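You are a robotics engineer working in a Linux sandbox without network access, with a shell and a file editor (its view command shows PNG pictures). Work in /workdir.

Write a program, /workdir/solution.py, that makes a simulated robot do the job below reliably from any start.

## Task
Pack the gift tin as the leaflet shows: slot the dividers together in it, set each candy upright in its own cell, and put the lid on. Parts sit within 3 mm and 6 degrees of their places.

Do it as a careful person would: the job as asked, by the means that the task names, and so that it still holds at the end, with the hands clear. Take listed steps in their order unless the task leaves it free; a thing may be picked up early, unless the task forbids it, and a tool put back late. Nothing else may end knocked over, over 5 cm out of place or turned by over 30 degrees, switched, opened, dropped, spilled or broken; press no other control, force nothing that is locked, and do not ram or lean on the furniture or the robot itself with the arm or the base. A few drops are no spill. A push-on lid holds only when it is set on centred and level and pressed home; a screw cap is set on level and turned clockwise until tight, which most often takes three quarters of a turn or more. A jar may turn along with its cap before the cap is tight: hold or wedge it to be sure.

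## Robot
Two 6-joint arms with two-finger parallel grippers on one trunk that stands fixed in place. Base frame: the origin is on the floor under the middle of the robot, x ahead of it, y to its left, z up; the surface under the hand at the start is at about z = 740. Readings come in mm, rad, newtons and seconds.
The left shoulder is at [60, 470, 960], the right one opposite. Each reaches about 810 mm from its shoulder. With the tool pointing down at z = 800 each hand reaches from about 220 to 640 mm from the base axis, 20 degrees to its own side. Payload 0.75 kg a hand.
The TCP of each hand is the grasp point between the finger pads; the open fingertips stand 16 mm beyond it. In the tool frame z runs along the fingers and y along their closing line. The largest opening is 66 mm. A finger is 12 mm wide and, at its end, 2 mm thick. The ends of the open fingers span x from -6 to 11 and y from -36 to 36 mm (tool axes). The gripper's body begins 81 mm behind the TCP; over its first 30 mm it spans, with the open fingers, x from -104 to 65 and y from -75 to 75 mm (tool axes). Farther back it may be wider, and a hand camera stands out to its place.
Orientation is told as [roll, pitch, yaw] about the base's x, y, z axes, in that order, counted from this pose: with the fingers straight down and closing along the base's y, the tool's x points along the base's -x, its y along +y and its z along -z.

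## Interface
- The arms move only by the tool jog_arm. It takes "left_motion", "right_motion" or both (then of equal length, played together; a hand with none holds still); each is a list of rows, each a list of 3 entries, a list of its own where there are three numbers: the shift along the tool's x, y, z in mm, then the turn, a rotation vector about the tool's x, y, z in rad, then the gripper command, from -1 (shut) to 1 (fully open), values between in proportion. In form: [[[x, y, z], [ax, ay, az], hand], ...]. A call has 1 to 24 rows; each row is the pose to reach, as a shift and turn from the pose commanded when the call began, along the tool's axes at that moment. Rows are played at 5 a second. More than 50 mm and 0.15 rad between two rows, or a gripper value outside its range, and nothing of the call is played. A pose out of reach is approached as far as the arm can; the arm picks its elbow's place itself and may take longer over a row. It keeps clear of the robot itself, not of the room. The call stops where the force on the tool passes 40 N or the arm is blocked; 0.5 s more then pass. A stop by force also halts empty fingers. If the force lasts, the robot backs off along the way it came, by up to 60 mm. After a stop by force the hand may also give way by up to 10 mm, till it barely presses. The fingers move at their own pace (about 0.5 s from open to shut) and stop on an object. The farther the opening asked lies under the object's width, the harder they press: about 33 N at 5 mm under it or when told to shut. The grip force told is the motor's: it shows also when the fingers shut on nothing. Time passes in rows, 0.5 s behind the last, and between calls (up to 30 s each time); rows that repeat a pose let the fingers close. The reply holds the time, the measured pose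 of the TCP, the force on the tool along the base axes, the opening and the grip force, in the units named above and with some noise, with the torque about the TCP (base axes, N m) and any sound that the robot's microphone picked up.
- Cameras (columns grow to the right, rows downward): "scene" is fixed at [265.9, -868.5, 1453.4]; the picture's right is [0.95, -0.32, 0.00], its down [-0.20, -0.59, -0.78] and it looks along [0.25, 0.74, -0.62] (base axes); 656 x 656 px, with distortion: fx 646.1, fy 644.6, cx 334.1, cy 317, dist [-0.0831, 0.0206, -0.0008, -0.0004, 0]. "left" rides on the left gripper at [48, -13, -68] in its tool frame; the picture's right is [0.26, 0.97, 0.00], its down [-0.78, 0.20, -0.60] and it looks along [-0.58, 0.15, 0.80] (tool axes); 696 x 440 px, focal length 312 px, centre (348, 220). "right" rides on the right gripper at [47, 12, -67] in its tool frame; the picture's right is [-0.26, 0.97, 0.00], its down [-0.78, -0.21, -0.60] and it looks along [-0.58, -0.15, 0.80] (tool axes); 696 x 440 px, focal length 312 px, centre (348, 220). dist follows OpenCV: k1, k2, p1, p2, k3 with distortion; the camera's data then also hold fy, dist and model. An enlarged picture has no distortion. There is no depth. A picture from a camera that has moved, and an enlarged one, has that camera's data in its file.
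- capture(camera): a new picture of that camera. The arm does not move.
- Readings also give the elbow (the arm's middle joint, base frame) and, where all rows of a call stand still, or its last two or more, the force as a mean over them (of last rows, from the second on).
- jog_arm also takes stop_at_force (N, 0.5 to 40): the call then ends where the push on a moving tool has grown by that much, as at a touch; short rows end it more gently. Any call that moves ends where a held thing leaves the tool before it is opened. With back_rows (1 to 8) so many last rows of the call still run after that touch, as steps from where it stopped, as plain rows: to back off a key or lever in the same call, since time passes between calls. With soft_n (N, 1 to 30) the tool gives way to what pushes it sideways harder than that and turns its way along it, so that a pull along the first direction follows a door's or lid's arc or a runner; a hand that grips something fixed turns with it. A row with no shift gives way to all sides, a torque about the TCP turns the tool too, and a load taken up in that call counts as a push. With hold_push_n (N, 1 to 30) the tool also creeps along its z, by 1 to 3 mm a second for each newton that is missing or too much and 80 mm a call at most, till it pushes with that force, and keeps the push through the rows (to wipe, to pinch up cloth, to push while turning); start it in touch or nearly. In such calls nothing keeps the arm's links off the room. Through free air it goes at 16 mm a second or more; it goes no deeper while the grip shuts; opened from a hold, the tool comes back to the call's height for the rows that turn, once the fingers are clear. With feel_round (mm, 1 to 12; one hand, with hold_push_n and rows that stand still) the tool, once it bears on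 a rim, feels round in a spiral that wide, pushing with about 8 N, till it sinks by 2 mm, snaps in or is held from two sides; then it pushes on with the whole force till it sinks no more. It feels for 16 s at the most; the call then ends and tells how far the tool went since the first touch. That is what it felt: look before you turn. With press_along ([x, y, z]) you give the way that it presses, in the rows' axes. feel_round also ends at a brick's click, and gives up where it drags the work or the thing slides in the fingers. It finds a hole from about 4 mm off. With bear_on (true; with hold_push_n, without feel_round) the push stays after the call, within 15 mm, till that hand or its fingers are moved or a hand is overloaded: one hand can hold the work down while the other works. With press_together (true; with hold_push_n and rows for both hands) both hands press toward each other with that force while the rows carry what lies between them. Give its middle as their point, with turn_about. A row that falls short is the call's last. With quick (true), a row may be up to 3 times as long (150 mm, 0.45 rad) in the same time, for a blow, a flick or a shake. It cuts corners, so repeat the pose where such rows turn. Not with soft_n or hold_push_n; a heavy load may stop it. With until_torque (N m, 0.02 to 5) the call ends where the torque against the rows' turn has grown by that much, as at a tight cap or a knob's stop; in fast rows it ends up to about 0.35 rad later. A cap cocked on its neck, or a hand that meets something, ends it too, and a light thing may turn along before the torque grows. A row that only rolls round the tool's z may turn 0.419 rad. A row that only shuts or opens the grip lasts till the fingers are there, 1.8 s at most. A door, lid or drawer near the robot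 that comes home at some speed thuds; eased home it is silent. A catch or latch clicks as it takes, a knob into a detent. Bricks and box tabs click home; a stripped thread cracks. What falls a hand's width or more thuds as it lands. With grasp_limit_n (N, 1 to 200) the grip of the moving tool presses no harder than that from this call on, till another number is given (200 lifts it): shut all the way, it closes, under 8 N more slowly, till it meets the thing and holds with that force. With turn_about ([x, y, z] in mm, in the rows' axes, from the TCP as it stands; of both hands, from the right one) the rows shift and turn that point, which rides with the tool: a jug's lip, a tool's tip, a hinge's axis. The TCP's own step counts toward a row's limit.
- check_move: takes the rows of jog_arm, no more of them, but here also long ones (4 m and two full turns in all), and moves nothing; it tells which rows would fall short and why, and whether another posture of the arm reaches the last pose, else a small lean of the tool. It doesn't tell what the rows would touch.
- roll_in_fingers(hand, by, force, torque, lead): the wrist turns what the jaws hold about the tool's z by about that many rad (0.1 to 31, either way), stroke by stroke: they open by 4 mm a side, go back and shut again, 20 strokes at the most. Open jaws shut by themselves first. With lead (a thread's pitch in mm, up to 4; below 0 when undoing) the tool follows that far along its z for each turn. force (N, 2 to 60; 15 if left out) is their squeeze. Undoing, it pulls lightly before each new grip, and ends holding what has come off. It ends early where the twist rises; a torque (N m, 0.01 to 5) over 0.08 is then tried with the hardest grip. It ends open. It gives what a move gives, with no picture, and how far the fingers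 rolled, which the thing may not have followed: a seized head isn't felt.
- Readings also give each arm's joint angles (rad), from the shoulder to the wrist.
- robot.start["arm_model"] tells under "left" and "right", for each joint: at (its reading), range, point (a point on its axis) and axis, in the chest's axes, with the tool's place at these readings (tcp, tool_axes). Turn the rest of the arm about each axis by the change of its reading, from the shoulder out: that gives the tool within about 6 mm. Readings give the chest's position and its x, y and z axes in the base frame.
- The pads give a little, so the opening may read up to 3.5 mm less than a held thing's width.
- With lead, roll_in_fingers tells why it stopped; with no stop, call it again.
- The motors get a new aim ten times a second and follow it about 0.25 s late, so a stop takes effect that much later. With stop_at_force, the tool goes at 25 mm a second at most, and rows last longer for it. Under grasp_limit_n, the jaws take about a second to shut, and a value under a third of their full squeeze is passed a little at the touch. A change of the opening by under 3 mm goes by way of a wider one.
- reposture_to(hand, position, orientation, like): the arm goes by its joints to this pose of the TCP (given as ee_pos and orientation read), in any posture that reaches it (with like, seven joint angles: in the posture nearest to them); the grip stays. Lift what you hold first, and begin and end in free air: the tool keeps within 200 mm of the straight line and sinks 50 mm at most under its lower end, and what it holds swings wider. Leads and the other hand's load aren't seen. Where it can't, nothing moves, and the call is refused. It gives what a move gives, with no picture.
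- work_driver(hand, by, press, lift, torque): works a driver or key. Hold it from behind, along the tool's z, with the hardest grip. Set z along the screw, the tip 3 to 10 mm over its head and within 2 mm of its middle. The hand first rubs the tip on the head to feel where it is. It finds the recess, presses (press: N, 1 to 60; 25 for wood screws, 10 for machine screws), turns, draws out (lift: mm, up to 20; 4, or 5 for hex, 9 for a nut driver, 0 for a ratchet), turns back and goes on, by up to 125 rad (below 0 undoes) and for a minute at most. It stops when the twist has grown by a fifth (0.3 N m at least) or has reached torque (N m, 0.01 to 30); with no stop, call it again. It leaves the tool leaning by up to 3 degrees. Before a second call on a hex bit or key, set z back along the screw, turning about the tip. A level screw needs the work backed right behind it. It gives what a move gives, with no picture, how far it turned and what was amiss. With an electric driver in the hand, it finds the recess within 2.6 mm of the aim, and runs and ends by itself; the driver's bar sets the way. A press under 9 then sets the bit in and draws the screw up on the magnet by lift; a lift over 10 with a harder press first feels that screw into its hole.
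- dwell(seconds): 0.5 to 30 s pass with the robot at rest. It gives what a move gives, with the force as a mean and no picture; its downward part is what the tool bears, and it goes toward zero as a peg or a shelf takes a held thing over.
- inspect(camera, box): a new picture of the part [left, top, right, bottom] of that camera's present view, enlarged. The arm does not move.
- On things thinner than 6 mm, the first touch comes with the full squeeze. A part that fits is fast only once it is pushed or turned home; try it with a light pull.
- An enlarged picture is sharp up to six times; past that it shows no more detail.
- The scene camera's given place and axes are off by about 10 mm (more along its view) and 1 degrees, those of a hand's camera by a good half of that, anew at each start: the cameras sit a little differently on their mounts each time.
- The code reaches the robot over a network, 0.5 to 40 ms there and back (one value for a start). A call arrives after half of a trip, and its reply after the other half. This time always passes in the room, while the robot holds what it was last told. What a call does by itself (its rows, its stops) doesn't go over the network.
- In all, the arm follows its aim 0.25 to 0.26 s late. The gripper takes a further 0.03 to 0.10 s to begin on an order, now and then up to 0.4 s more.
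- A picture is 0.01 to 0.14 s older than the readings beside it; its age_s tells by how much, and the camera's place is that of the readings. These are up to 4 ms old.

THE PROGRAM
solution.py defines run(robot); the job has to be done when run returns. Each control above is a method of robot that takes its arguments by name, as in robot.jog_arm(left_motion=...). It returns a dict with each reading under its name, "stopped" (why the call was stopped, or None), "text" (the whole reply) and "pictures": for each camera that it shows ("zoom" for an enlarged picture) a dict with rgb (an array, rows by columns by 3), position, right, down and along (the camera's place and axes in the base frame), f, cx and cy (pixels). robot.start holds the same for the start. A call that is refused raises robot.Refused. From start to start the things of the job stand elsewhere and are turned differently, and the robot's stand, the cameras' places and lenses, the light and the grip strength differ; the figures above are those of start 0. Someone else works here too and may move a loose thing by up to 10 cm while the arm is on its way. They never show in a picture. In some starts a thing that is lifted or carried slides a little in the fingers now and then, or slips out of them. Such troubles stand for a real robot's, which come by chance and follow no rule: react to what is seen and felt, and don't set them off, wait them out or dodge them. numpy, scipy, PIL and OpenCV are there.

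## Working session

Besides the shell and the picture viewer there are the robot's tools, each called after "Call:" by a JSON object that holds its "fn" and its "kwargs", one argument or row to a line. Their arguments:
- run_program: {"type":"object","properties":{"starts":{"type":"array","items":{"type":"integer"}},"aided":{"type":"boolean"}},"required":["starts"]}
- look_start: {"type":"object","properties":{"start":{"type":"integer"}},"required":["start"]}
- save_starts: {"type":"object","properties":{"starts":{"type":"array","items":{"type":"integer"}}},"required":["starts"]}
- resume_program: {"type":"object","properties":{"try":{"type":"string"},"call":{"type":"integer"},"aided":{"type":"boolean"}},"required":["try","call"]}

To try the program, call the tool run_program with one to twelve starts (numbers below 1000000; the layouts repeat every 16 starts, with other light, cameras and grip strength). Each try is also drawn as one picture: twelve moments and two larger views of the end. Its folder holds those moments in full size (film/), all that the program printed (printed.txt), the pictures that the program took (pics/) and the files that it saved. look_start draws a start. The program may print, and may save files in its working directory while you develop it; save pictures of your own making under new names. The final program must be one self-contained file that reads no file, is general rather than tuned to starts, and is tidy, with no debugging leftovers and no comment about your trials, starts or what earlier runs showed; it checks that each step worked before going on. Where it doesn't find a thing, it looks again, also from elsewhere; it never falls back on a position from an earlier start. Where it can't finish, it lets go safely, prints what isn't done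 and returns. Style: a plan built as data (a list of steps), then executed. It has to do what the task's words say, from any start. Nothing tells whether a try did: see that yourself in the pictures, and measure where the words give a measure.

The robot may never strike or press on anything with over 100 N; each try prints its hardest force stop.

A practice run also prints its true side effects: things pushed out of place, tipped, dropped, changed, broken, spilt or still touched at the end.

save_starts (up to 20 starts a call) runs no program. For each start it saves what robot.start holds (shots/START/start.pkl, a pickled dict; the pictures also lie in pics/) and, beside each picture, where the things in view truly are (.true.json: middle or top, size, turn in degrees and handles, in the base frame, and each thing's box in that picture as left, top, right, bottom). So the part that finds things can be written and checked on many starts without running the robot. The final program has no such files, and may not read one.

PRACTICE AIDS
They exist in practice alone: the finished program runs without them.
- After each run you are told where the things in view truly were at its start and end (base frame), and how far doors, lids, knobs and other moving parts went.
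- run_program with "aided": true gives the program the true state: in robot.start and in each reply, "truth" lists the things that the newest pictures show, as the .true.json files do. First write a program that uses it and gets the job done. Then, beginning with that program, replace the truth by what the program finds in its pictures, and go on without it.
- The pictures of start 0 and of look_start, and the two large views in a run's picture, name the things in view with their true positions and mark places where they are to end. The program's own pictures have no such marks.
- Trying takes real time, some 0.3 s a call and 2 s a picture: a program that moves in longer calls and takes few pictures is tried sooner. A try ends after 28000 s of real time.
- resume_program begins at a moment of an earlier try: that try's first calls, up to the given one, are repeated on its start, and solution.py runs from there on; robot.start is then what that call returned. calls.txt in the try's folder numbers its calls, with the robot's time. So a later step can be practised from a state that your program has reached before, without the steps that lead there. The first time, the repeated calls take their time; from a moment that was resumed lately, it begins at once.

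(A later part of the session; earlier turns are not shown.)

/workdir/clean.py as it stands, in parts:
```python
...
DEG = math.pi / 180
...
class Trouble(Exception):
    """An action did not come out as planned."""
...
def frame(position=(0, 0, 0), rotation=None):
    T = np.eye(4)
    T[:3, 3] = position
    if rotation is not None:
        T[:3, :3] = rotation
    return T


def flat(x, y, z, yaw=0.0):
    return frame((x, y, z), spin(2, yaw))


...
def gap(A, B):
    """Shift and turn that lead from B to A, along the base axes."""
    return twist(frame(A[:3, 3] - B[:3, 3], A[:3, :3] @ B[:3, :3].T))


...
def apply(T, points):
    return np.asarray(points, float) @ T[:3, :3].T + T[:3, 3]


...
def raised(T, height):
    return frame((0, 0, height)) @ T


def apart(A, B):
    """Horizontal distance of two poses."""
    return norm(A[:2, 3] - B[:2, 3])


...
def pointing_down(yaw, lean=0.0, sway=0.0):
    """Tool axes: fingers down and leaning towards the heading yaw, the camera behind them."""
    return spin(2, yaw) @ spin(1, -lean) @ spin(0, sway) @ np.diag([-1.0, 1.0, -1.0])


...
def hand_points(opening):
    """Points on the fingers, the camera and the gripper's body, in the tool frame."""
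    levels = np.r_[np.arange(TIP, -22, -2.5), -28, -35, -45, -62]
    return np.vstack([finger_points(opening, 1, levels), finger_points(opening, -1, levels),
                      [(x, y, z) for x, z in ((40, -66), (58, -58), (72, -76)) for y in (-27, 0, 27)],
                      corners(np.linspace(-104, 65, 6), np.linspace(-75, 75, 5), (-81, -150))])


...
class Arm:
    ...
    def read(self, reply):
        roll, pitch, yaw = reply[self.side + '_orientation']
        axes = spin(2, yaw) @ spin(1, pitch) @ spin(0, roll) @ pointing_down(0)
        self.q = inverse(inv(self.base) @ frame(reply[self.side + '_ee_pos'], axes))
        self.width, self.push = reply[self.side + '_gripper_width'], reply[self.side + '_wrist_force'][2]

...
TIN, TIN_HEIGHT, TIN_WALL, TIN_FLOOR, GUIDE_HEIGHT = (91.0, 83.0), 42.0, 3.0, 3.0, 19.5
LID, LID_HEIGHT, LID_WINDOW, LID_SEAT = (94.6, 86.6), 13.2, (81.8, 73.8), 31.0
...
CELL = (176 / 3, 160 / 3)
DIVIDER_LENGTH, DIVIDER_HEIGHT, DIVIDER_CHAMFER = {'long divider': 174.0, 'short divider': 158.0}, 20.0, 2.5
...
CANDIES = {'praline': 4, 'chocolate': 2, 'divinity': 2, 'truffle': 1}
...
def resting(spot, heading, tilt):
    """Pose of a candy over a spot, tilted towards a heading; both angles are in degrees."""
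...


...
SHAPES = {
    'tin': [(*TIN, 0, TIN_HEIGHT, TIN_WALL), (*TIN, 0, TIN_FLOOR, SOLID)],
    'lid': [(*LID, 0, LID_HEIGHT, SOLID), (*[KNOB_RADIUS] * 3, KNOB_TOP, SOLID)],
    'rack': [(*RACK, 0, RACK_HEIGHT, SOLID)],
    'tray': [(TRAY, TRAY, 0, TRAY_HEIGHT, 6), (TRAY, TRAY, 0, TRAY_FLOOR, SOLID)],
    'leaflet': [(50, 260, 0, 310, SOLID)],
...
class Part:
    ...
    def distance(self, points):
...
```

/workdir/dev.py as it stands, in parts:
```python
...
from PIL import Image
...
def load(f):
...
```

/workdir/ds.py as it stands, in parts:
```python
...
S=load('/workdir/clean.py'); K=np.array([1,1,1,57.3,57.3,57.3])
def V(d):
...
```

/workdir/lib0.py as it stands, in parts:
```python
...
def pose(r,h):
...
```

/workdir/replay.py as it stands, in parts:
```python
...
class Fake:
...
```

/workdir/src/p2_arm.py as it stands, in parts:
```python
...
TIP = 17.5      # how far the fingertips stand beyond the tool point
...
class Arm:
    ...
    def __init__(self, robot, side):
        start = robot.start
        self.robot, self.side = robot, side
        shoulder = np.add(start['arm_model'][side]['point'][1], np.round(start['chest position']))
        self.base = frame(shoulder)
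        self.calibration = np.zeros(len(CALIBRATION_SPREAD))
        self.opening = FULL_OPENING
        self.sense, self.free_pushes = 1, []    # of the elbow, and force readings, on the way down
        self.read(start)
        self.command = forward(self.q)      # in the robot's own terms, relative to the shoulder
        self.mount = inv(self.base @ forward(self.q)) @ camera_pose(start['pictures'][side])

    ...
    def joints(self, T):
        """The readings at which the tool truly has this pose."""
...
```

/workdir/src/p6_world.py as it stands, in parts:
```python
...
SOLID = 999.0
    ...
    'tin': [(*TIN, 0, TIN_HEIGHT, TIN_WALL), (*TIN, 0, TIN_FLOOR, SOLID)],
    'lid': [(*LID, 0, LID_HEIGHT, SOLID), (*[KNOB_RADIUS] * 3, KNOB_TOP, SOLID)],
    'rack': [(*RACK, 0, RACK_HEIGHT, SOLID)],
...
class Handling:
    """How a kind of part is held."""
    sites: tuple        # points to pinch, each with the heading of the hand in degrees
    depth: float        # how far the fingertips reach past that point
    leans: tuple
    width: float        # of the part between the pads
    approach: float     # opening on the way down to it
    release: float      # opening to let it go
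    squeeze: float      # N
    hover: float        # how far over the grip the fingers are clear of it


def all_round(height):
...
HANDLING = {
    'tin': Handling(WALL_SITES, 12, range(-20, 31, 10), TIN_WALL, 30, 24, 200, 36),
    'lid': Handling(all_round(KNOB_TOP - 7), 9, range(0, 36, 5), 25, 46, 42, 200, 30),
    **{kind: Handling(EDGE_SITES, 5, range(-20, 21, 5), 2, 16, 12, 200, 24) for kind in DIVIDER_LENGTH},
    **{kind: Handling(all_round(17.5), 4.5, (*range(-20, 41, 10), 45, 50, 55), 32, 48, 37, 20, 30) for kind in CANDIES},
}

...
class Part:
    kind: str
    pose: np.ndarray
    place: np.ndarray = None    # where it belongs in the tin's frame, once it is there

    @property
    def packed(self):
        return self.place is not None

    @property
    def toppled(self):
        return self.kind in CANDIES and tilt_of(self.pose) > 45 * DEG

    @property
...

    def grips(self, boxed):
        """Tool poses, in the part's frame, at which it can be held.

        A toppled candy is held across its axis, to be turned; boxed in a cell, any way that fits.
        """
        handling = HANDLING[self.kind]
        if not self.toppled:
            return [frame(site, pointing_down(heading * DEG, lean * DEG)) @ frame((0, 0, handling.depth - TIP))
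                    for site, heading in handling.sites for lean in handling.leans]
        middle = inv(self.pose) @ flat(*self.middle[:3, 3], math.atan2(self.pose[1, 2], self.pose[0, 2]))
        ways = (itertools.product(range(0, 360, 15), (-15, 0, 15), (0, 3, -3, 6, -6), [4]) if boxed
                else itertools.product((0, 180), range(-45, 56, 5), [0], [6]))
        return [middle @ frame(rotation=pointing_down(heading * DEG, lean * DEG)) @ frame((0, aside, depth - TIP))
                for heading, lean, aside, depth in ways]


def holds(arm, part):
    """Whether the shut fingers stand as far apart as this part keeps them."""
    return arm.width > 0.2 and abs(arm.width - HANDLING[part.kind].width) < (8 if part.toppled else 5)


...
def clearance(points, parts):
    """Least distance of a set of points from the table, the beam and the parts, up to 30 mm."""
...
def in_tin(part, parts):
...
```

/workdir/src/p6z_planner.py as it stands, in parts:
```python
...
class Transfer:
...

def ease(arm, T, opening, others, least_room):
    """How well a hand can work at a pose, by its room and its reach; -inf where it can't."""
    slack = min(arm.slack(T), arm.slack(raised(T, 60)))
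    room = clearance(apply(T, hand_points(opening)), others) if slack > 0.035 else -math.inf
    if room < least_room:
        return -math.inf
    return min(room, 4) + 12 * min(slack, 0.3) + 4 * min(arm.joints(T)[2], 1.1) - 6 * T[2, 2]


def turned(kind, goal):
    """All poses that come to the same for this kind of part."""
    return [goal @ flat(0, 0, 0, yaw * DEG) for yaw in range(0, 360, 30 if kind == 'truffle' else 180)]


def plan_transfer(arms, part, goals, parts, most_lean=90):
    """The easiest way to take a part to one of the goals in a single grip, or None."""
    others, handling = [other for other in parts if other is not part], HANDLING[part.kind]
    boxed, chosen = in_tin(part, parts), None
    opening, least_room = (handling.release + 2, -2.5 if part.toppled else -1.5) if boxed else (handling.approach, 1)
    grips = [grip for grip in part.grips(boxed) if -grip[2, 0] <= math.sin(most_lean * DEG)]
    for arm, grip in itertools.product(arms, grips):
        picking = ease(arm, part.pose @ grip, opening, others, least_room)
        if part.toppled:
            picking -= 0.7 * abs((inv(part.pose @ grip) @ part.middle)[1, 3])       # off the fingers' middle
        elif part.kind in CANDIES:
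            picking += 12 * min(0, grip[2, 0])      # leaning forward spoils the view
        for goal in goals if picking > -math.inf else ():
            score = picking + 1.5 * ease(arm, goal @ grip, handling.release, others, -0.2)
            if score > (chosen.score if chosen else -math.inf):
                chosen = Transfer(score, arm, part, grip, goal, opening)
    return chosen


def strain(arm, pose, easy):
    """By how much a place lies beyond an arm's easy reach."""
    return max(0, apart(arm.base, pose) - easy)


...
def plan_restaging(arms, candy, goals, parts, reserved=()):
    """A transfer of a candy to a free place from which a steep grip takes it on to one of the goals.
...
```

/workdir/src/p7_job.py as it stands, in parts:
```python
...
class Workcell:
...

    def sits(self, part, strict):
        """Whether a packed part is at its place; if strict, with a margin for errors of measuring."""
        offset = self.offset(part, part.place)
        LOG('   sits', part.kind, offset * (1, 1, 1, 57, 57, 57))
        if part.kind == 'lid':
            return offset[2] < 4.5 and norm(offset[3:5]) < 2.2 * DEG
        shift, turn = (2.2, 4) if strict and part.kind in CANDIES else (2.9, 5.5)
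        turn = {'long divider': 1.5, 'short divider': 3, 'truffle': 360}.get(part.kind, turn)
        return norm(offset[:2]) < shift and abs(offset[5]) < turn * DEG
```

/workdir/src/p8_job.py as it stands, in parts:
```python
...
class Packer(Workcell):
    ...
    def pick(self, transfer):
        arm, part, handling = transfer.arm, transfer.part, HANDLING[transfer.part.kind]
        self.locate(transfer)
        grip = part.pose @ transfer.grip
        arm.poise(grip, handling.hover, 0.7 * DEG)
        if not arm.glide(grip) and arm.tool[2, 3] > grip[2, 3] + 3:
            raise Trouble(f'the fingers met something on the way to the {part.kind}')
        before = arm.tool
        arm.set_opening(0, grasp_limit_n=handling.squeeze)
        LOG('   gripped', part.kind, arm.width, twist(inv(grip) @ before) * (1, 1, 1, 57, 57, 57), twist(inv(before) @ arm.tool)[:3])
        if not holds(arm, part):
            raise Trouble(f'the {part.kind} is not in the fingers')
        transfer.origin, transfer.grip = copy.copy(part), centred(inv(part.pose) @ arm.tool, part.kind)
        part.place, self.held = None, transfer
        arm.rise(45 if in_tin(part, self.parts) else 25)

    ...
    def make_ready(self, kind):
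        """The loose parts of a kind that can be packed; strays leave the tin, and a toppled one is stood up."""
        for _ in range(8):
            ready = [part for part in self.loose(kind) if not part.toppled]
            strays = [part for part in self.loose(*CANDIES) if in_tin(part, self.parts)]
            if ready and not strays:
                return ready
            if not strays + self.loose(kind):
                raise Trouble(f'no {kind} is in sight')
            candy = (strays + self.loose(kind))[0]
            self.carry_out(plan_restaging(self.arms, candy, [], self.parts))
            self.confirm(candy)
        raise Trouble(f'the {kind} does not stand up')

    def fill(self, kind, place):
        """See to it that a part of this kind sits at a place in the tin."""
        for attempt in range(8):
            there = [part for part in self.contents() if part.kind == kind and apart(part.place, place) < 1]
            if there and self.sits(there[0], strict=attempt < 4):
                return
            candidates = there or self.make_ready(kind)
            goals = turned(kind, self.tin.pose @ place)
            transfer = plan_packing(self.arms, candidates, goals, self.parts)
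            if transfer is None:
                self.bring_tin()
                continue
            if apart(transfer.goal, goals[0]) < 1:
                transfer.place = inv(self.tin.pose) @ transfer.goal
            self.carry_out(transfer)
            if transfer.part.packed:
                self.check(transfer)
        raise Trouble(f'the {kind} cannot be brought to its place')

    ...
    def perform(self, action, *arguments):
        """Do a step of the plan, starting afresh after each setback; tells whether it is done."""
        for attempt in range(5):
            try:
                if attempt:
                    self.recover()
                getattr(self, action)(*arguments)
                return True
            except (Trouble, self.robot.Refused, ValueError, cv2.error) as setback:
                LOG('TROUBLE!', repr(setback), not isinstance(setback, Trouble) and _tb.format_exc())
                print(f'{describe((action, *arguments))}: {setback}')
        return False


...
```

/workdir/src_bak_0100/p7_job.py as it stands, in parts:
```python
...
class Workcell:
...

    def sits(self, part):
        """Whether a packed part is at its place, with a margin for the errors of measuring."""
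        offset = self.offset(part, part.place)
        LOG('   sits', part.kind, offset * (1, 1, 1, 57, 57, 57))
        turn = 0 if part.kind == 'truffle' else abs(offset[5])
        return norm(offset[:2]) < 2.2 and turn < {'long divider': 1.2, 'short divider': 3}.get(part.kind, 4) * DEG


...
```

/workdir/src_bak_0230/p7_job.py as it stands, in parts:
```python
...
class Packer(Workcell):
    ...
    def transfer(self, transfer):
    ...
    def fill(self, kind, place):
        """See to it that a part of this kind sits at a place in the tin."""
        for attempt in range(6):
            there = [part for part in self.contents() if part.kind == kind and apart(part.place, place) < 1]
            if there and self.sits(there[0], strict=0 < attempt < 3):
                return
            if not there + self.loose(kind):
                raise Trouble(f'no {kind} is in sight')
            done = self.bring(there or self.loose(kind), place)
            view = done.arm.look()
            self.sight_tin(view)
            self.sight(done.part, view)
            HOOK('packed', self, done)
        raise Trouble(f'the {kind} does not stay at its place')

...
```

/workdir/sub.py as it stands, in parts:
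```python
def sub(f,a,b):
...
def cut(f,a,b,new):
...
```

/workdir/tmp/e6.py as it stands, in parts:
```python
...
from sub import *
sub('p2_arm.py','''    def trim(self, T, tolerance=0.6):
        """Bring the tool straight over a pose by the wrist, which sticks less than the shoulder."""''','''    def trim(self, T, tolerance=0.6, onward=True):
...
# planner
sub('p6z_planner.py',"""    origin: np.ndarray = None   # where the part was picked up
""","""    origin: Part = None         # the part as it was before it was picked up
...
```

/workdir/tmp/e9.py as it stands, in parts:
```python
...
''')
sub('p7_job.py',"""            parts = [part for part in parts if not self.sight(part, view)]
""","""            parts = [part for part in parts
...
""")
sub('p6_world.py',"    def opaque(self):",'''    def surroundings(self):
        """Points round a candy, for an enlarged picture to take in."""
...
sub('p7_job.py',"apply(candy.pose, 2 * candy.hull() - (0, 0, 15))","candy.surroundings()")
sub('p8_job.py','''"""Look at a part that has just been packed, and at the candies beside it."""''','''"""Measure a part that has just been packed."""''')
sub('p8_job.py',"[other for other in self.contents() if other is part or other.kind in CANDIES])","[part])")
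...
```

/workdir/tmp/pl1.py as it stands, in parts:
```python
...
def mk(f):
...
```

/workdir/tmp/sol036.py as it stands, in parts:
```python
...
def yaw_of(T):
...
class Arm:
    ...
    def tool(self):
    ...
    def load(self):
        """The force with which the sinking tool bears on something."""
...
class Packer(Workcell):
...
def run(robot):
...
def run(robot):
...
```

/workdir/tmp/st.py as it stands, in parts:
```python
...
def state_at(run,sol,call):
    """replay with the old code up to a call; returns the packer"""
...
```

```bash
cd /workdir && cat fits.py | head -40; cat > tmp/rm1.py <<'EOF'
import sys; sys.path.insert(0,'/workdir')
from ds import *
from replay import Fake,Done
import io,contextlib
def go(run,sol):
    O=load(sol); rows=[]; rel=O.Packer.release; pk=O.Packer.pick
    def tin_true():
        t=[t for t in O.REC.truth if t['name']=='gift tin']
        return np.r_[t[0]['centre'][:2],t[0]['yaw']] if t else np.full(3,np.nan)
    def release(s):
        h=s.held
        if h.place is not None and h.part.kind in O.CANDIES:
            rows.append(dict(run=run,call=O.REC.n,arm=h.arm.side,kind=h.part.kind,place=h.place.copy(),grip=h.grip.copy(),tool=h.arm.tool.copy(),tin=s.tin.pose.copy(),width=h.arm.width,before=tin_true(),re=h.origin.packed,q=h.arm.q.copy()))
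        return rel(s)
    O.Packer.release=release
    def HOOK(what,P,t=None):
        if rows and 'after' not in rows[-1]:
            rows[-1]['after']=tin_true(); rows[-1]['truth']=O.REC.truth
    O.HOOK=HOOK
    os.makedirs('/tmp/rp',exist_ok=True); os.chdir('/tmp/rp')
    try:
        with contextlib.redirect_stdout(io.StringIO()): O.run(Fake(run))
    except Done: pass
    return rows
if __name__=='__main__':
    from multiprocessing import Pool
    runs=sorted(glob.glob('/workdir/runs/'+sys.argv[1]+'_*'))
    with Pool(2) as p: R=p.starmap(go,[(r,sys.argv[2]) for r in runs],1)
    pickle.dump(sum(R,[]),open(f'/workdir/tmp/rel_{sys.argv[1]}.pkl','wb')); print(len(sum(R,[])))
EOF
export OMP_NUM_THREADS=1 OPENBLAS_NUM_THREADS=1; time python tmp/rm1.py 037 /workdir/tmp/sol036.py
```

```text
"""replay a run with the present solution.py; collect all fits. usage: fits.py RUN call,call,... [cols]"""
import sys,os,importlib.util,io,contextlib; sys.path.insert(0,'/workdir')
import numpy as np,cv2
from replay import *
from dev import mont
def load(path='/workdir/solution.py'):
    sp=importlib.util.spec_from_file_location('S',path); S=importlib.util.module_from_spec(sp); sys.modules['S']=S; sp.loader.exec_module(S); return S
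def replay(d,S=None,stop=10**9):
    S=S or load(); F=[]; of=S.fit; fk=Fake(os.path.abspath(d),stop)
    def fit(views,g,o,*a,**k):
        r=of(views,g,o,*a,**k); F.append((fk.i,views,g,o,a,r)); return r
    S.fit=fit; cwd=os.getcwd(); os.chdir('/workdir/tmp')
    try:
        with contextlib.redirect_stdout(io.StringIO()): S.run(fk)
    except Done: pass
    os.chdir(cwd); S.fit=of
    return S,F
def show(S,v,o,pose,reach=1):
    im=v.rgb.astype(np.float32); im[v.clear==0]=im[v.clear==0]*.85+(0,0,30); im=np.clip(im,0,255).astype(np.uint8)
    (p,t,out),f,c=o(v,pose); px=v.pixels(S.apply(pose,p)); n=S.unit(v.pixels(S.apply(pose,p+t))-px)[:,::-1]*(1,-1)
    n*=np.sign(((v.pixels(S.apply(pose,p+out))-px)*n).sum(1))[:,None]
    span=np.clip(reach*v.f/np.maximum(v.depth(S.apply(pose,p)),1),2,60); off,found=S.seek(v,px,n,span,f,c); ok=found&(abs(off)<span/2)
    for u,a,b in zip(px,ok,found):
        if abs(u).max()<3000: cv2.circle(im,tuple(np.round(u*8).astype(int).tolist()),8,(0,255,0) if a else (255,255,0) if b else (0,80,255),-1,cv2.LINE_AA,3)
    return im
if __name__=='__main__':
    ims=[]
    for d,calls in zip(sys.argv[1::2],sys.argv[2::2]):
        calls=[int(c) for c in calls.split(',')]; S,F=replay(glob.glob(f'/workdir/runs/{d}')[0],stop=max(calls)+2)
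        for c in calls:
            fs=[f for f in F if f[0]==c]
            if not fs: print('no fit at',c); continue
            i,views,g,o,a,r=fs[-1]; ims.append(show(S,views[-1],o,r.pose,a[-1][-1] if a else 1)); print(c,r.matched,round(r.share,2))
    mont(ims,min(2,len(ims)))
112
real	4m29.591s
user	8m40.337s
sys	0m4.133s
```

```bash
cd /workdir && cat > tmp/rm2.py <<'EOF'
import sys; sys.path.insert(0,'/workdir')
from ds import *
R=pickle.load(open(f'/workdir/tmp/rel_{sys.argv[1]}.pkl','rb')); inv=np.linalg.inv
tin=S.Part('tin',np.eye(4)); out=[]
for r in R:
    if 'after' not in r: continue
    T=r['place']@r['grip']; P=S.hand_points(37); d=tin.distance(S.apply(T,P)); k=d.argmin()
    mv=r['after']-r['before']; mv[2]=(mv[2]+90)%180-90
    c=r['place'][:2,3]; cell=np.round(c/S.CELL).astype(int)
    # movement of the tin at the cell, in the tin frame
    m=r['tin'][:2,:2].T@mv[:2]+mv[2]*S.DEG*np.array([-c[1],c[0]])
    lean=-np.degrees(np.arcsin(r['grip'][2,0])); head=np.degrees(np.arctan2(-T[1,0],-T[0,0]))
    out.append((np.hypot(*m),d[k],f"{r['run'][-2:]} {r['call']:4d} {r['arm'][0]} {r['kind'][:4]} {cell} re{int(r['re'])} lean {lean:4.0f} head {head:5.0f} room {d[k]:5.1f} at {P[k].round(0)} moved {m.round(1)}"))
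out.sort(key=lambda e:-e[0])
for o in out[:22]: print(o[2])
a=np.array([o[:2] for o in out])
for lo,hi in((-9,0),(0,1),(1,2),(2,3),(3,4),(4,6),(6,99)):
    s=a[(a[:,1]>=lo)&(a[:,1]<hi)]; print(lo,hi,len(s),s[:,0].mean().round(2) if len(s) else '',np.sort(s[:,0])[-4:].round(1))
EOF
python tmp/rm2.py 037
```

```text
79  745 r choc [-1 -1] re0 lean  -10 head    50 room  -0.5 at [ 10. -30.  -5.] moved [-3.9 -3.1]
67  945 r pral [-1  1] re1 lean  -10 head   -50 room   0.6 at [ 11. -32.  -8.] moved [-3.  4.]
86  729 r choc [1 1] re0 lean  -20 head  -143 room  -1.0 at [ 10. -30.  -5.] moved [-1.7  4.1]
79  634 l pral [ 1 -1] re0 lean  -20 head   138 room   0.2 at [10. 30. -5.] moved [-1.9 -3. ]
82  737 r choc [1 1] re0 lean  -20 head  -141 room   0.4 at [ 10. -30.  -5.] moved [-1.7  3.1]
82  993 r choc [-1 -1] re1 lean  -20 head    62 room   0.6 at [11. 32. -8.] moved [-2.9  1.3]
68  658 r pral [ 1 -1] re0 lean  -10 head   138 room  -0.9 at [10. 30. -5.] moved [-1. -3.]
68  697 r choc [1 1] re0 lean  -20 head  -141 room  -1.1 at [ 10. -30.  -5.] moved [-0.9  3. ]
81  661 r choc [-1 -1] re0 lean   11 head  -130 room   0.7 at [-14. -32.  -8.] moved [-2.9  1.2]
67  612 r pral [-1  0] re0 lean  -10 head    41 room   2.0 at [11. 32. -8.] moved [-2.9  0.8]
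77  684 r pral [1 0] re0 lean  -20 head  -169 room   8.9 at [ -4. -20.  18.] moved [ 0.6 -2.9]
67  734 r choc [1 1] re0 lean  -20 head  -142 room   0.0 at [ 10. -30.  -5.] moved [-0.4  2.9]
67  567 r pral [-1  1] re0 lean  -10 head   -49 room  -0.0 at [ 12. -33. -10.] moved [-1.4  2.5]
88  669 r pral [ 1 -1] re0 lean  -10 head   130 room   0.9 at [ 11. -32.  -8.] moved [ 1. -2.]
64  640 r choc [1 1] re0 lean  -20 head  -139 room  -0.2 at [ 11. -32.  -8.] moved [-0.9  2. ]
79  485 r pral [-1  1] re0 lean  -20 head   -60 room   0.9 at [ 10. -30.  -5.] moved [-1.9 -1. ]
86  600 r pral [ 1 -1] re0 lean  -20 head   130 room   2.1 at [ 11. -32.  -8.] moved [1.9 1. ]
76 1014 r pral [-1  0] re1 lean   -0 head    -0 room  11.3 at [-4. 20. 18.] moved [0. 2.]
81  507 r pral [-1  0] re0 lean   -0 head     1 room  12.6 at [-4. 20. 18.] moved [-0.1 -2. ]
76  768 r choc [-1 -1] re0 lean  -20 head    65 room   0.4 at [10. 30. -5.] moved [-2.   0.1]
88  906 l choc [-1 -1] re1 lean  -20 head    62 room   0.6 at [10. 30. -5.] moved [-2. -0.]
76  605 r pral [1 0] re0 lean  -20 head   169 room  10.4 at [ -4. -20.  18.] moved [1. 1.]
-9 0 6 3.47 [3.1 3.2 4.4 5. ]
0 1 16 2.21 [3.2 3.5 3.6 5. ]
1 2 5 0.4 [0. 0. 1. 1.]
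2 3 15 0.57 [1.  1.4 2.2 3. ]
3 4 18 0.0 [0. 0. 0. 0.]
4 6 2 0.0 [0. 0.]
6 99 50 0.3 [1.4 2.  2.  3. ]
```

```bash
cd /workdir && cat > tmp/rm3.py <<'EOF'
import sys; sys.path.insert(0,'/workdir'); sys.path.insert(0,'/workdir/tmp')
from ds import *
from st import state_at
inv=np.linalg.inv
run,call=sys.argv[1],int(sys.argv[2])
P=state_at(run,'/workdir/tmp/sol036.py',call+1); O=sys.modules['S']
a=P.left if sys.argv[3]=='l' else P.right
T=inv(P.tin.pose)@a.tool; print('tool in tin',T[:3,3],'opening',a.opening,a.width,'x',T[:3,0],'y',T[:3,1],'z',T[:3,2])
pts=O.hand_points(a.opening)
for p in P.parts:
    if p.packed or p is P.tin:
        d=p.distance(O.apply(a.tool,pts)); k=d.argmin(); 
        if d[k]<15: print(p.kind,(inv(P.tin.pose)@p.pose)[:3,3],round(d[k],1),pts[k],O.apply(T,pts[k]))
print([ (t['name'],t['centre'],t['yaw']) for t in O.REC.truth if t['name'] in('gift tin','pecan chocolate')],P.tin.pose[:3,3],O.yaw_of(P.tin.pose)/O.DEG)
EOF
python tmp/rm3.py 037_start68 712 l & python tmp/rm3.py 037_start86 744 l > tmp/o2.txt; wait; cat tmp/o2.txt; ls runs/037_start68/pics | awk -F_ '$1>=700 && $1<=716' | head; sed -n '700,716p' runs/037_start68/calls.txt | cut -c1-120
```

```text
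tool in tin [60.9  51.7  43.55] opening 39 38.4 x [-0.62 -0.76  0.17] y [-0.78  0.63 -0.  ] z [-0.11 -0.14 -0.98]
tin [0. 0. 0.] -0.7 [ -9.95 -28.15   2.5 ] [88.65 41.18 39.42]
long divider [ 0.   26.28  3.  ] 5.9 [  5.7 -21.5  17.5] [72.12 31.38 27.36]
short divider [29.2  -0.    3.01] 9.8 [ 5.7 21.5 17.5] [38.79 58.54 27.26]
chocolate [59.61 50.52  3.  ] 4.9 [-4.5 19.5 17.5] [46.68 65.06 25.49]
[('gift tin', [359.0, -2.0, 761.0], -177.0), ('pecan chocolate', [518.0, -383.0, 755.0], 81.0), ('pecan chocolate', [416.0, 51.0, 758.0], 3.0)] [360.29  -0.43 740.5 ] 2.200781924391912
tool in tin [62.04 51.55 43.49] opening 39 38.3 x [-0.64 -0.75  0.17] y [-0.76  0.65  0.01] z [-0.12 -0.13 -0.98]
tin [0. 0. 0.] -1.5 [ -9.95 -28.15   2.5 ] [89.53 40.49 39.05]
long divider [-0.   26.57  3.  ] 5.5 [  5.7 -21.5  17.5] [72.71 31.15 27.03]
short divider [28.98 -0.    3.  ] 10.7 [ 5.7 21.5 17.5] [39.95 58.99 27.44]
chocolate [61.33 49.91  3.  ] 4.6 [ -4.5 -19.5  17.5] [77.69 40.11 25.29]
[('gift tin', [359.0, -1.0, 761.0], 5.0), ('pecan chocolate', [416.0, 54.0, 758.0], -176.0), ('pecan chocolate', [307.0, -141.0, 755.0], 179.0)] [361.32   2.29 740.37] 5.309756241771309
700_right.json
700_right.png
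716_zoom.json
716_zoom.png
700 1004.1 s jog_arm
701 1004.1 s inspect
702 1004.2 s inspect
703 1010.1 s jog_arm
704 1013.5 s jog_arm
705 1018.8 s jog_arm
706 1020.7 s jog_arm
707 1020.7 s capture
708 1022.2 s jog_arm
709 1023.1 s jog_arm
710 1024.0 s jog_arm
711 1025.0 s jog_arm
712 1025.9 s jog_arm
713 1028.0 s jog_arm
714 1033.4 s jog_arm
715 1035.3 s jog_arm
716 1036.4 s jog_arm
```

```bash
cd /workdir && cat > tmp/rm4.py <<'EOF'
import sys; sys.path.insert(0,'/workdir')
from ds import *
S.SHAPES['well']=[(91+60,83+60,0,42,63)]
w=S.Part('well',np.eye(4)); c=S.CELL
divs=[S.Part('long divider',S.flat(0,s*c[1]/2,3)) for s in(1,-1)]+[S.Part('short divider',S.flat(s*c[0]/2,0,3,np.pi/2)) for s in(1,-1)]
for depth,op in((4.5,37),(2.5,37)):
  print('depth',depth,'opening',op,' heading 45 = fingers lean towards the corner, body away from it')
  hs=range(0,360,15); print('    ',' '.join('%4d'%h for h in hs))
  for lean in(-40,-30,-20,-10,0,10,20,30,40):
    row=[]
    for h in hs:
        T=S.flat(c[0],c[1],3)@S.frame((0,0,17.5),S.pointing_down(h*S.DEG,lean*S.DEG))@S.frame((0,0,depth-S.TIP))
        P=S.apply(T,S.hand_points(op)); row.append(min(p.distance(P).min() for p in [w]+divs))
    print('%4d'%lean,' '.join('%4.1f'%r for r in row))
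EOF
python tmp/rm4.py
```

```text
depth 4.5 opening 37  heading 45 = fingers lean towards the corner, body away from it
        0   15   30   45   60   75   90  105  120  135  150  165  180  195  210  225  240  255  270  285  300  315  330  345
 -40 -8.4 -11.9 -13.2 -13.2 -12.1 -10.5 -7.9 -10.5 -12.1 -16.3 -16.3 -16.3 -14.7 -9.5 -12.2 -16.3 -16.3 -16.3 -16.3 -16.3 -16.3 -16.3 -11.8 -9.2
 -30 -6.8 -9.5 -10.5 -10.5 -9.0 -8.5 -4.9 -7.1 -8.8 -10.5 -10.5 -9.5 -6.8 -1.9 -0.8 -0.1 -0.1 -0.1 -4.9 -8.5 -9.0 -8.8 -7.9 -5.4
 -20 -4.9 -7.5 -8.8 -7.7 -6.9 -6.3 -3.4 -2.8 -6.3 -7.7 -8.8 -7.5 -4.9 -2.7 -1.0  1.3  1.1 -1.0 -3.4 -6.3 -6.9 -6.9 -4.8 -2.7
 -10 -3.8 -6.0 -6.0 -5.9 -4.9 -4.2 -2.3 -2.0 -3.7 -5.9 -6.0 -6.0 -3.8 -3.5 -2.3  0.0 -0.6 -2.0 -2.3 -4.2 -4.9 -3.7 -2.3 -3.5
   0 -3.5 -4.8 -4.7 -3.5 -3.4 -3.4 -1.1 -2.8 -2.3 -3.5 -4.7 -4.8 -3.5 -4.3 -3.7 -2.3 -2.3 -2.8 -1.1 -3.4 -3.4 -2.3 -3.7 -4.3
  10 -3.8 -4.0 -3.2 -1.5 -1.6 -1.6 -2.3 -3.6 -3.8 -3.2 -3.2 -4.0 -3.8 -5.6 -5.6 -4.4 -3.8 -3.6 -2.3 -1.6 -1.6 -4.4 -5.6 -5.6
  20 -4.9 -2.9 -1.7  1.0  0.1 -0.5 -3.4 -5.7 -6.0 -5.3 -3.2 -2.9 -4.9 -6.9 -7.7 -6.2 -6.0 -5.7 -3.4 -1.4 -4.1 -6.2 -7.7 -6.9
  30 -6.0 -2.2 -0.7  0.3  0.3  0.3 -4.1 -7.3 -7.9 -7.3 -5.6 -3.6 -6.0 -9.0 -9.2 -9.2 -7.9 -7.3 -4.1 -4.4 -7.3 -9.2 -9.2 -9.0
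  40 -7.6 -1.5 -0.7 -0.9 -0.0 -0.2 -5.7 -9.6 -10.8 -10.5 -9.6 -6.6 -7.6 -11.0 -11.5 -11.3 -10.8 -9.6 -5.7 -8.1 -10.1 -11.3 -11.5 -11.0
depth 2.5 opening 37  heading 45 = fingers lean towards the corner, body away from it
        0   15   30   45   60   75   90  105  120  135  150  165  180  195  210  225  240  255  270  285  300  315  330  345
 -40 -7.7 -11.7 -13.0 -13.0 -11.7 -10.3 -7.4 -10.3 -11.7 -14.8 -14.8 -14.8 -14.7 -9.3 -13.3 -14.8 -14.8 -14.8 -14.8 -14.8 -14.8 -14.8 -10.6 -9.0
 -30 -6.0 -8.8 -10.2 -9.7 -8.8 -7.1 -4.1 -6.0 -8.8 -9.7 -10.2 -8.8 -6.0 -1.4 -0.1  0.4  1.3  1.0 -4.1 -7.1 -8.8 -8.8 -7.1 -5.4
 -20 -4.9 -7.0 -7.3 -7.0 -6.4 -5.0 -3.0 -3.0 -5.0 -7.0 -7.3 -7.0 -4.9 -1.7 -0.4  1.9  1.7  0.1 -3.0 -5.0 -6.4 -5.5 -4.2 -1.7
 -10 -3.8 -5.5 -6.1 -4.4 -4.0 -4.0 -1.7 -0.8 -2.4 -4.4 -6.1 -5.5 -3.8 -2.5 -2.1  0.3  0.0 -0.8 -1.7 -4.0 -4.0 -3.5 -2.1 -2.5
   0 -2.7 -4.0 -4.0 -2.4 -2.0 -2.1 -1.1 -1.6 -1.5 -2.4 -4.0 -4.0 -2.7 -4.0 -3.7 -1.5 -1.5 -1.6 -1.1 -2.1 -2.0 -1.5 -3.7 -4.0
  10 -3.6 -2.7 -2.2 -0.2 -0.4 -1.3 -1.2 -3.6 -3.6 -2.0 -2.2 -2.7 -3.6 -5.0 -5.2 -3.6 -3.6 -3.6 -1.2 -1.3 -1.2 -3.6 -5.2 -5.0
  20 -4.1 -1.9 -1.0  2.1  1.4 -0.4 -2.3 -4.4 -5.4 -4.1 -2.1 -1.9 -4.1 -6.3 -6.4 -6.3 -5.4 -4.4 -2.3 -0.5 -4.1 -6.3 -6.4 -6.3
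  30 -5.6 -1.2  0.1  0.6  1.5  0.6 -3.7 -6.6 -7.5 -7.5 -5.6 -2.7 -5.6 -7.7 -9.3 -8.4 -7.5 -6.6 -3.7 -3.7 -7.1 -8.4 -9.3 -7.7
  40 -6.8 -1.1 -0.7 -0.2 -0.2 -0.1 -5.1 -8.7 -9.7 -9.7 -8.6 -6.6 -6.8 -9.8 -11.3 -11.3 -9.7 -8.7 -5.1 -8.0 -9.7 -11.3 -11.3 -9.8
```

```bash
cd /workdir && cat > tmp/fin.py <<'EOF'
import glob,re,sys,numpy as np
for d in sorted(glob.glob('/workdir/runs/'+sys.argv[1]+'_*')):
    L=open(d+'/notes.txt').read().split('\n'); last=[l for l in L if ' TRUE' in l][-1].replace('[',' ').replace(']',' ')
    M=re.findall(r'(\w+) +(-?\d) +(-?\d) \((\S+) (\S+) z(\S+) y(\S+) t(\S+)\)',last)
    e=[(np.hypot(float(m[3]),float(m[4])),m[0],m[1],m[2]) for m in M]; y=[abs(float(m[6])) for m in M if m[0] in('pral','choc','divi')]
    n=lambda w:sum(w in l for l in L)
    print(d[-3:],len(M),'worst',['%.1f %s %s %s'%x for x in sorted(e)[::-1][:3]],'yaw',max(y,default=0),'transfers',n('transfer'),'trouble',n('TROUBLE '),n('TROUBLE!'))
EOF
python tmp/fin.py 037; grep -h 'TROUBLE ' runs/037_*/notes.txt | cut -d' ' -f2- | sort | uniq -c; for s in 77 82 85; do grep -v '~' runs/037_start$s/notes.txt | grep -B3 -A1 'TROUBLE!' | cut -c1-150; done
```

```text
t64 14 worst ['1.4 foil 0 0', '1.4 choc 1 1', '1.4 pral 1 -1'] yaw 3.0 transfers 16 trouble 0 0
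t67 14 worst ['2.1 pral -1 0', '1.5 choc -1 -1', '1.5 choc 1 1'] yaw 1.0 transfers 20 trouble 1 0
t68 9 worst ['2.4 choc 1 1', '1.7 pral -1 0', '1.3 pral -1 1'] yaw 3.0 transfers 18 trouble 0 5
t76 14 worst ['2.0 foil 0 0', '1.5 divi 0 1', '1.3 choc 1 1'] yaw 2.0 transfers 22 trouble 0 0
t77 14 worst ['1.9 divi 0 1', '1.6 pral 1 0', '1.4 foil 0 0'] yaw 2.0 transfers 17 trouble 1 1
t78 14 worst ['2.1 divi 0 1', '1.8 shor -1 0', '1.7 choc 1 1'] yaw 1.0 transfers 20 trouble 0 0
t79 14 worst ['2.0 pral 1 0', '1.4 pral 1 -1', '1.0 pral -1 0'] yaw 2.0 transfers 23 trouble 0 0
t81 14 worst ['1.6 pral -1 0', '1.4 divi 0 -1', '1.4 pral 1 -1'] yaw 4.0 transfers 17 trouble 0 0
t82 14 worst ['2.6 choc -1 -1', '1.8 long 0 -1', '1.4 wind 0 0'] yaw 1.0 transfers 20 trouble 0 1
t85 14 worst ['1.6 long 0 1', '1.4 choc -1 -1', '1.4 shor 1 0'] yaw 3.0 transfers 20 trouble 0 1
t86 9 worst ['3.1 choc 1 1', '1.1 pral 1 -1', '1.0 shor 1 0'] yaw 0.0 transfers 17 trouble 0 5
t88 14 worst ['1.7 long 0 -1', '1.4 wind 0 0', '1.4 foil 0 0'] yaw 3.0 transfers 21 trouble 0 0
      2 TROUBLE the divider does not go in
[519] == pack praline -1 0
[519] transfer right praline [ 302.48 -125.78] -> [343.91 -60.6 ] lean -10 [0.96 0.86 1.21 0.05 1.23 0.38]
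[521]    fit praline 2 0.03 [ -4.71  26.02   0.    -0.    -0.   -44.91]
[521] TROUBLE! Trouble('the praline is not where it was') False
[531]    calib right 242 0.83
[427] == pack praline -1 1
[427] transfer right praline [ 599.25 -436.04] -> [292.42  15.28] lean -20 [0.97 0.83 1.3  0.46 0.97 1.59]
[432]    fit praline 0 0.0 [ 3.18 18.03 -0.    0.    0.   44.77]
[432] TROUBLE! Trouble('the praline is not where it was') False
[443]    calib right 164 1.0
[669] == pack chocolate -1 -1
[669] transfer right chocolate [ 309.48 -121.45] -> [392.15 -53.52] lean -20 [ 1.05  0.93  1.1  -0.4   1.17 -1.18]
[673]    fit chocolate 6 0.1 [  3.55  -5.34  -0.    -0.     0.   -14.45]
[673] TROUBLE! Trouble('the chocolate is not where it was') False
[683]    calib left 349 0.93
```

```bash
cd /workdir && cp -r src src_bak_0650 && cat > tmp/ed1.py <<'EOF'
import sys; sys.path.insert(0,'/workdir')
from sub import *
sub('p6_world.py',"""    'lid': [(*LID, 0, LID_HEIGHT, SOLID)""","""    'thick walls': [(TIN[0] + 30, TIN[1] + 30, 0, TIN_HEIGHT, TIN_WALL + 30)],
    'thick cell': [(CELL[0] / 2 + 30, CELL[1] / 2 + 30, 0, DIVIDER_HEIGHT, 31)],
    'lid': [(*LID, 0, LID_HEIGHT, SOLID)""")
sub('p6_world.py',"""    hover: float        # how far over the grip the fingers are clear of it
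""","""    hover: float        # how far over the grip the fingers are clear of it
    offsets: tuple = (0,)       # of the site from the middle of the pads, to make room
""")
sub('p6_world.py',"""    **{kind: Handling(all_round(17.5), 4.5, (*range(-20, 41, 10), 45, 50, 55), 32, 48, 37, 20, 30) for kind in CANDIES},
""","""    **{kind: Handling(all_round(17.5), 4.5, (*range(-20, 41, 10), 45, 50, 55), 32, 48, 37, 20, 30, (0, 2, -2))
       for kind in CANDIES},
""")
sub('p6_world.py',"""once it is there
""","""once it is there
    tries: int = 0              # at setting it there
""")
cut('p6_world.py',"    def grips(self, boxed):","def holds(",'''    def grips(self, boxed):
        """Tool poses, in the part's frame, at which it can be held, each with its drawback.

        A toppled candy is held across its axis, to be turned; boxed in a cell, any way that fits.
        """
        handling = HANDLING[self.kind]
        if not self.toppled:
            return [(frame(site, pointing_down(heading * DEG, lean * DEG)) @ frame((offset, 0, handling.depth - TIP)),
                     0.6 * abs(offset) + 0.2 * max(lean, 0) * (self.kind in CANDIES))
                    for site, heading in handling.sites for lean in handling.leans
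                    for offset in handling.offsets if offset * lean > 0 or not offset]
        middle = inv(self.pose) @ flat(*self.middle[:3, 3], math.atan2(self.pose[1, 2], self.pose[0, 2]))
        ways = (itertools.product(range(0, 360, 15), (-20, 0, 20), (0, 2, -2), [4]) if boxed
                else itertools.product((0, 180), range(-45, 56, 5), [0], [6]))
        return [(middle @ frame(rotation=pointing_down(heading * DEG, lean * DEG)) @ frame((0, aside, depth - TIP)),
                 abs(aside)) for heading, lean, aside, depth in ways]


''')
cut('p6z_planner.py',"def ease(","def turned(",'''def obstacles(part, parts):
    """What a hand at a part must keep clear of; round a cell, thick walls show any overlap in full."""
    if part.kind not in CANDIES or not in_tin(part, parts):
        return parts
    tin = next(tin.pose for tin in parts if tin.kind == 'tin')
    cell = np.round((inv(tin) @ part.middle)[:2, 3] / CELL) * CELL
    return [*parts, Part('thick walls', tin), Part('thick cell', tin @ flat(*cell, TIN_FLOOR))]


def ease(arm, T, opening, others, least_room):
    """How well a hand can work at a pose, by its room, its reach and its luck; -inf where it can't."""
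    slack = min(arm.slack(T), arm.slack(raised(T, 60)))
    room = clearance(apply(T, hand_points(opening)), others) if slack > 0.035 else -math.inf
    if room < least_room:
        return -math.inf
    mishaps = sum(apart(T, snag) < 20 and norm(gap(T, snag)[3:]) < 15 * DEG for snag in arm.snags)
    return (min(room, 4) + min(room, 2) + 12 * min(slack, 0.3) + 4 * min(arm.joints(T)[2], 1.1)
            - 6 * T[2, 2] - 8 * mishaps)


''')
cut('p6z_planner.py',"    opening, least_room =","def strain(",'''    opening, least_room = (handling.release + 2, -7 if part.toppled else -4) if boxed else (handling.approach, 1)
    near_part, near_goal = (obstacles(Part(part.kind, pose), others) for pose in (part.pose, goals[0]))
    grips = [(grip, drawback) for grip, drawback in part.grips(boxed) if -grip[2, 0] <= math.sin(most_lean * DEG)]
    for arm, (grip, drawback) in itertools.product(arms, grips):
        picking = ease(arm, part.pose @ grip, opening, near_part, least_room) - drawback
        for goal in goals if picking > -math.inf else ():
            score = picking + 1.5 * ease(arm, goal @ grip, handling.release, near_goal, -0.2)
            if score > (chosen.score if chosen else -math.inf):
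                chosen = Transfer(score, arm, part, grip, goal, opening)
    return chosen


''')
sub('p2_arm.py',"""        self.read(start)
""","""        self.snags = []     # tool poses at which a grip has failed
        self.read(start)
""")
sub('p8_job.py',"""+ 3:
            raise Trouble(f'the fingers met""","""+ 3:
            arm.snags.append(grip)
            raise Trouble(f'the fingers met""")
sub('p8_job.py',"""        if not holds(arm, part):
            raise Trouble(f'the {part.kind} is not in the fingers')""","""        if not holds(arm, part):
            arm.snags.append(grip)
            raise Trouble(f'the {part.kind} is not in the fingers')""")
sub('p8_job.py',"""        for attempt in range(8):
            there =""","""        for _ in range(8):
            there =""")
sub('p8_job.py',"self.sits(there[0], strict=attempt < 4)","self.sits(there[0])")
sub('p8_job.py',"""                transfer.place = inv(self.tin.pose) @ transfer.goal
""","""                transfer.place = inv(self.tin.pose) @ transfer.goal
                transfer.part.tries += 1
""")
sub('p7_job.py','''    def sits(self, part, strict):
        """Whether a packed part is at its place; if strict, with a margin for errors of measuring."""''','''    def sits(self, part):
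        """Whether a packed part is at its place; in its first tries, with a margin for errors of measuring."""''')
sub('p7_job.py',"if strict and part.kind in CANDIES","if part.tries < 4 and part.kind in CANDIES")
sub('p8_job.py',"for attempt in range(5):\n            try:\n                if attempt:","for attempt in range(6):\n            try:\n                if attempt:")
EOF
python tmp/ed1.py && python build.py dev_run.py dbg.py && cat > tmp/pl2.py <<'EOF'
import sys; sys.path.insert(0,'/workdir'); sys.path.insert(0,'/workdir/tmp')
from pl1 import *
arms,parts=mk('tmp/st_035_start65_606.pkl'); tin=parts[0]; inv=np.linalg.inv
parts=[p for p in parts if not p.toppled and not (p.kind in S.CANDIES and p.packed)]
def desc(t,op=37):
    if not t: return None
    T=t.goal@t.grip; o=[p for p in parts if p is not t.part]
    return '%s lean %.0f off %.1f room pick %.1f goal %.1f score %.1f'%(t.arm.side,-np.degrees(np.arcsin(t.grip[2,0])),S.apply(inv(t.grip),(0,0,17.5))[0],S.clearance(S.apply(t.part.pose@t.grip,S.hand_points(t.opening)),S.obstacles(t.part,o)),S.clearance(S.apply(T,S.hand_points(37)),S.obstacles(S.Part(t.part.kind,t.goal),o)),t.score)
ch=[p for p in parts if p.kind=='chocolate'][0]
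for c in((1,1),(1,-1),(-1,1),(-1,-1),(1,0),(0,1)):
    goals=S.turned('chocolate',tin.pose@S.flat(c[0]*S.CELL[0],c[1]*S.CELL[1],3)); t0=time.time()
    print(c,desc(S.plan_transfer(arms,ch,goals,parts,15)),'%.1fs'%(time.time()-t0))
    for d in((3*c[0],0),(0,-3*c[1])):
        p=S.Part('chocolate',goals[0]@S.flat(*d,0),place=np.eye(4)); print('     regrip',d,desc(S.plan_transfer(arms,p,goals,parts)))
    rng=np.random.default_rng(0)
    for _ in range(3):
        p=S.Part('chocolate',S.resting(goals[0]@S.flat(*rng.uniform(-7,7,2),0),rng.uniform(0,360),81)); t0=time.time(); t=S.plan_restaging(arms,p,[],parts+[p]); print('     toppled',desc(t),'%.1fs'%(time.time()-t0))
EOF
python tmp/pl2.py
```

```text
(1, 1) right lean -20 off -0.0 room pick 11.7 goal 1.9 score 45.8 0.3s
     regrip (3, 0) right lean -20 off -0.0 room pick -0.1 goal 1.9 score 39.5
     regrip (0, -3) right lean -20 off -0.0 room pick -0.1 goal 1.9 score 39.6
     toppled right lean 37 off -1.7 room pick 0.7 goal 11.2 score 42.4 1.3s
     toppled right lean -30 off 1.4 room pick -0.7 goal 12.5 score 40.6 1.1s
     toppled right lean -45 off 2.0 room pick 1.0 goal 11.2 score 43.0 1.2s
(1, -1) right lean -20 off -0.0 room pick 11.7 goal 1.9 score 45.0 0.3s
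     regrip (3, 0) right lean -20 off -0.0 room pick -0.1 goal 1.9 score 39.7
     regrip (0, 3) right lean -20 off -0.0 room pick -0.1 goal 1.9 score 39.7
     toppled right lean 24 off -1.1 room pick -0.0 goal 11.2 score 43.0 1.2s
     toppled right lean 73 off -2.6 room pick -0.7 goal 9.8 score 42.6 1.4s
     toppled right lean 31 off -1.4 room pick -0.4 goal 10.8 score 42.2 1.5s
(-1, 1) right lean -20 off -0.0 room pick 11.7 goal 1.8 score 44.6 0.4s
     regrip (-3, 0) right lean -20 off -0.0 room pick -0.1 goal 1.8 score 39.3
     regrip (0, -3) right lean -20 off -0.0 room pick -0.1 goal 1.8 score 39.4
     toppled right lean -30 off 1.4 room pick -0.6 goal 12.5 score 42.8 1.8s
     toppled right lean -72 off 2.6 room pick -1.7 goal 11.2 score 37.6 1.0s
     toppled right lean 24 off -1.1 room pick 1.0 goal 11.2 score 43.2 1.5s
(-1, -1) right lean 10 off -2.0 room pick 11.7 goal 0.7 score 39.7 0.3s
     regrip (-3, 0) right lean 20 off 0.0 room pick -0.6 goal 2.3 score 35.2
     regrip (0, 3) right lean 20 off 0.0 room pick -0.0 goal 2.3 score 36.5
     toppled right lean 45 off -2.0 room pick -0.3 goal 10.8 score 42.5 1.3s
     toppled right lean 17 off -0.8 room pick -1.3 goal 10.8 score 38.5 1.3s
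     toppled right lean -37 off 1.7 room pick 0.0 goal 10.8 score 43.1 1.6s
(1, 0) right lean -0 off 0.0 room pick 13.0 goal 1.7 score 46.2 0.4s
     regrip (3, 0) right lean -0 off 0.0 room pick 0.8 goal 1.7 score 41.8
     regrip (0, 0) right lean -20 off -0.0 room pick 1.7 goal 1.9 score 43.4
     toppled right lean 24 off -1.1 room pick 1.6 goal 11.2 score 46.3 1.5s
     toppled right lean 73 off -2.6 room pick -0.7 goal 9.8 score 42.6 1.5s
     toppled right lean -59 off 2.4 room pick 0.9 goal 11.2 score 44.9 1.6s
(0, 1) right lean -0 off 0.0 room pick 13.0 goal 3.7 score 49.5 0.4s
     regrip (0, 0) right lean -0 off 0.0 room pick 2.7 goal 3.7 score 48.2
     regrip (0, -3) right lean -0 off 0.0 room pick 2.7 goal 3.7 score 48.2
     toppled right lean 44 off -1.9 room pick 1.1 goal 12.5 score 46.2 1.8s
     toppled right lean -72 off 2.6 room pick -0.7 goal 11.2 score 40.4 1.4s
     toppled right lean 15 off -0.7 room pick 1.0 goal 12.5 score 46.0 1.5s
```

```bash
cd /workdir && cat > tmp/rm4.py <<'EOF'
import sys; sys.path.insert(0,'/workdir')
from ds import *
c=S.CELL; tin=S.Part('tin',np.eye(4))
def tab(cell,hs,combos):
  G=S.flat(cell[0]*c[0],cell[1]*c[1],3); ob=S.obstacles(S.Part('praline',G),[tin])[1:]
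  print(cell,'     ',' '.join('%9d'%h for h in hs))
  for lean,off in combos:
    row=[]
    for h in hs:
        T=G@S.frame((0,0,17.5),S.pointing_down(h*S.DEG,lean*S.DEG))@S.frame((off,0,4.5-S.TIP))
        P=S.apply(T,S.hand_points(37)); row.append('%4.1f/%4.1f'%tuple(p.distance(P).min() for p in ob))
    print('%4d %4d   '%(lean,off),' '.join(row))
tab((1,1),range(200,271,10),[(-25,0),(-20,0),(-20,-2),(-15,-2),(-10,0),(-10,-2),(-10,-3),(0,-3)])
tab((1,1),range(20,91,10),[(20,0),(20,2),(15,2),(10,0),(10,2),(10,3),(0,3)])
tab((1,0),range(120,241,20),[(-20,0),(-10,0),(0,0)])
EOF
python tmp/rm4.py
```

```text
(1, 1)             200       210       220       230       240       250       260       270
 -25    0    -1.8/-1.0 -0.7/-0.8  2.1/ 0.3  4.6/ 0.9  2.0/ 0.9  0.1/ 0.9 -0.9/ 1.1 -4.1/ 2.5
 -20    0    -2.3/-0.1 -1.0/-0.1  1.0/ 0.4  3.4/ 1.9  1.1/ 1.9 -0.6/ 1.6 -1.0/ 2.1 -3.4/ 3.0
 -20   -2    -1.7/-0.8 -0.6/-0.8  1.8/-0.8  4.3/ 0.9  1.5/ 1.0  0.1/ 1.0 -1.0/ 1.3 -3.5/ 2.6
 -15   -2    -2.2/-0.0 -1.5/ 0.2  0.7/ 0.2  3.0/ 1.1  0.7/ 1.1 -0.5/ 1.1 -1.3/ 1.8 -3.4/ 3.3
 -10    0    -3.4/ 0.7 -2.3/ 1.2 -1.3/ 1.7  0.8/ 3.2 -0.6/ 2.7 -1.8/ 2.4 -1.9/ 2.7 -2.3/ 3.7
 -10   -2    -2.7/-0.0 -2.3/ 0.2 -0.0/ 1.2  1.8/ 1.7  0.2/ 1.7 -1.1/ 1.6 -1.6/ 2.2 -2.3/ 3.6
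 -10   -3    -2.5/-0.3 -1.8/-0.3  0.1/ 0.6  2.4/ 1.1  0.1/ 1.3 -0.7/ 1.3 -1.4/ 2.0 -2.3/ 3.5
   0   -3    -3.5/ 0.5 -3.5/ 0.5 -1.5/ 1.0  0.0/ 2.6 -1.0/ 2.6 -1.9/ 2.5 -2.0/ 3.1 -1.1/ 4.5
(1, 1)              20        30        40        50        60        70        80        90
  20    0    -2.9/-0.0 -1.7/-0.0 -0.2/ 0.6  2.3/ 2.3  0.1/ 2.1 -0.2/ 1.7 -0.8/ 2.2 -3.4/ 3.2
  20    2    -2.3/-0.7 -0.9/-0.7  0.8/-0.6  3.2/ 1.1  1.0/ 1.2 -0.6/ 1.1 -0.9/ 1.6 -3.4/ 2.7
  15    2    -2.8/-0.1 -1.5/ 0.2 -0.3/ 0.3  1.9/ 1.3  0.1/ 1.3 -1.2/ 1.2 -1.3/ 1.9 -2.8/ 3.4
  10    0    -4.0/ 0.6 -3.2/ 1.2 -1.6/ 1.9 -0.1/ 3.4 -1.6/ 2.9 -1.6/ 2.5 -1.6/ 2.8 -2.3/ 3.7
  10    2    -3.3/-0.0 -2.2/ 0.2 -1.4/ 1.2  0.7/ 1.9 -0.8/ 1.9 -1.8/ 1.8 -1.9/ 2.3 -2.3/ 3.6
  10    3    -3.0/-0.4 -2.1/-0.3 -0.8/ 0.6  0.9/ 1.3 -0.3/ 1.4 -1.5/ 1.4 -1.8/ 2.0 -2.3/ 3.6
   0    3    -3.9/ 0.5 -3.5/ 0.5 -2.9/ 0.9 -1.0/ 2.5 -1.9/ 2.6 -2.6/ 2.5 -2.4/ 3.1 -1.1/ 4.5
(1, 0)             120       140       160       180       200       220       240
 -20    0     1.1/ 1.9  6.7/ 0.4 15.5/-0.1 22.4/ 0.7 15.5/-0.1  6.7/ 0.4  1.1/ 1.9
 -10    0    -0.6/ 2.7  3.5/ 1.7 11.7/ 0.7 22.1/ 1.7 11.7/ 0.7  3.5/ 1.7 -0.6/ 2.7
   0    0    -2.3/ 4.0  0.6/ 2.8  7.5/ 0.9 17.7/ 1.9  7.5/ 0.9  0.6/ 2.8 -2.3/ 4.0
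```

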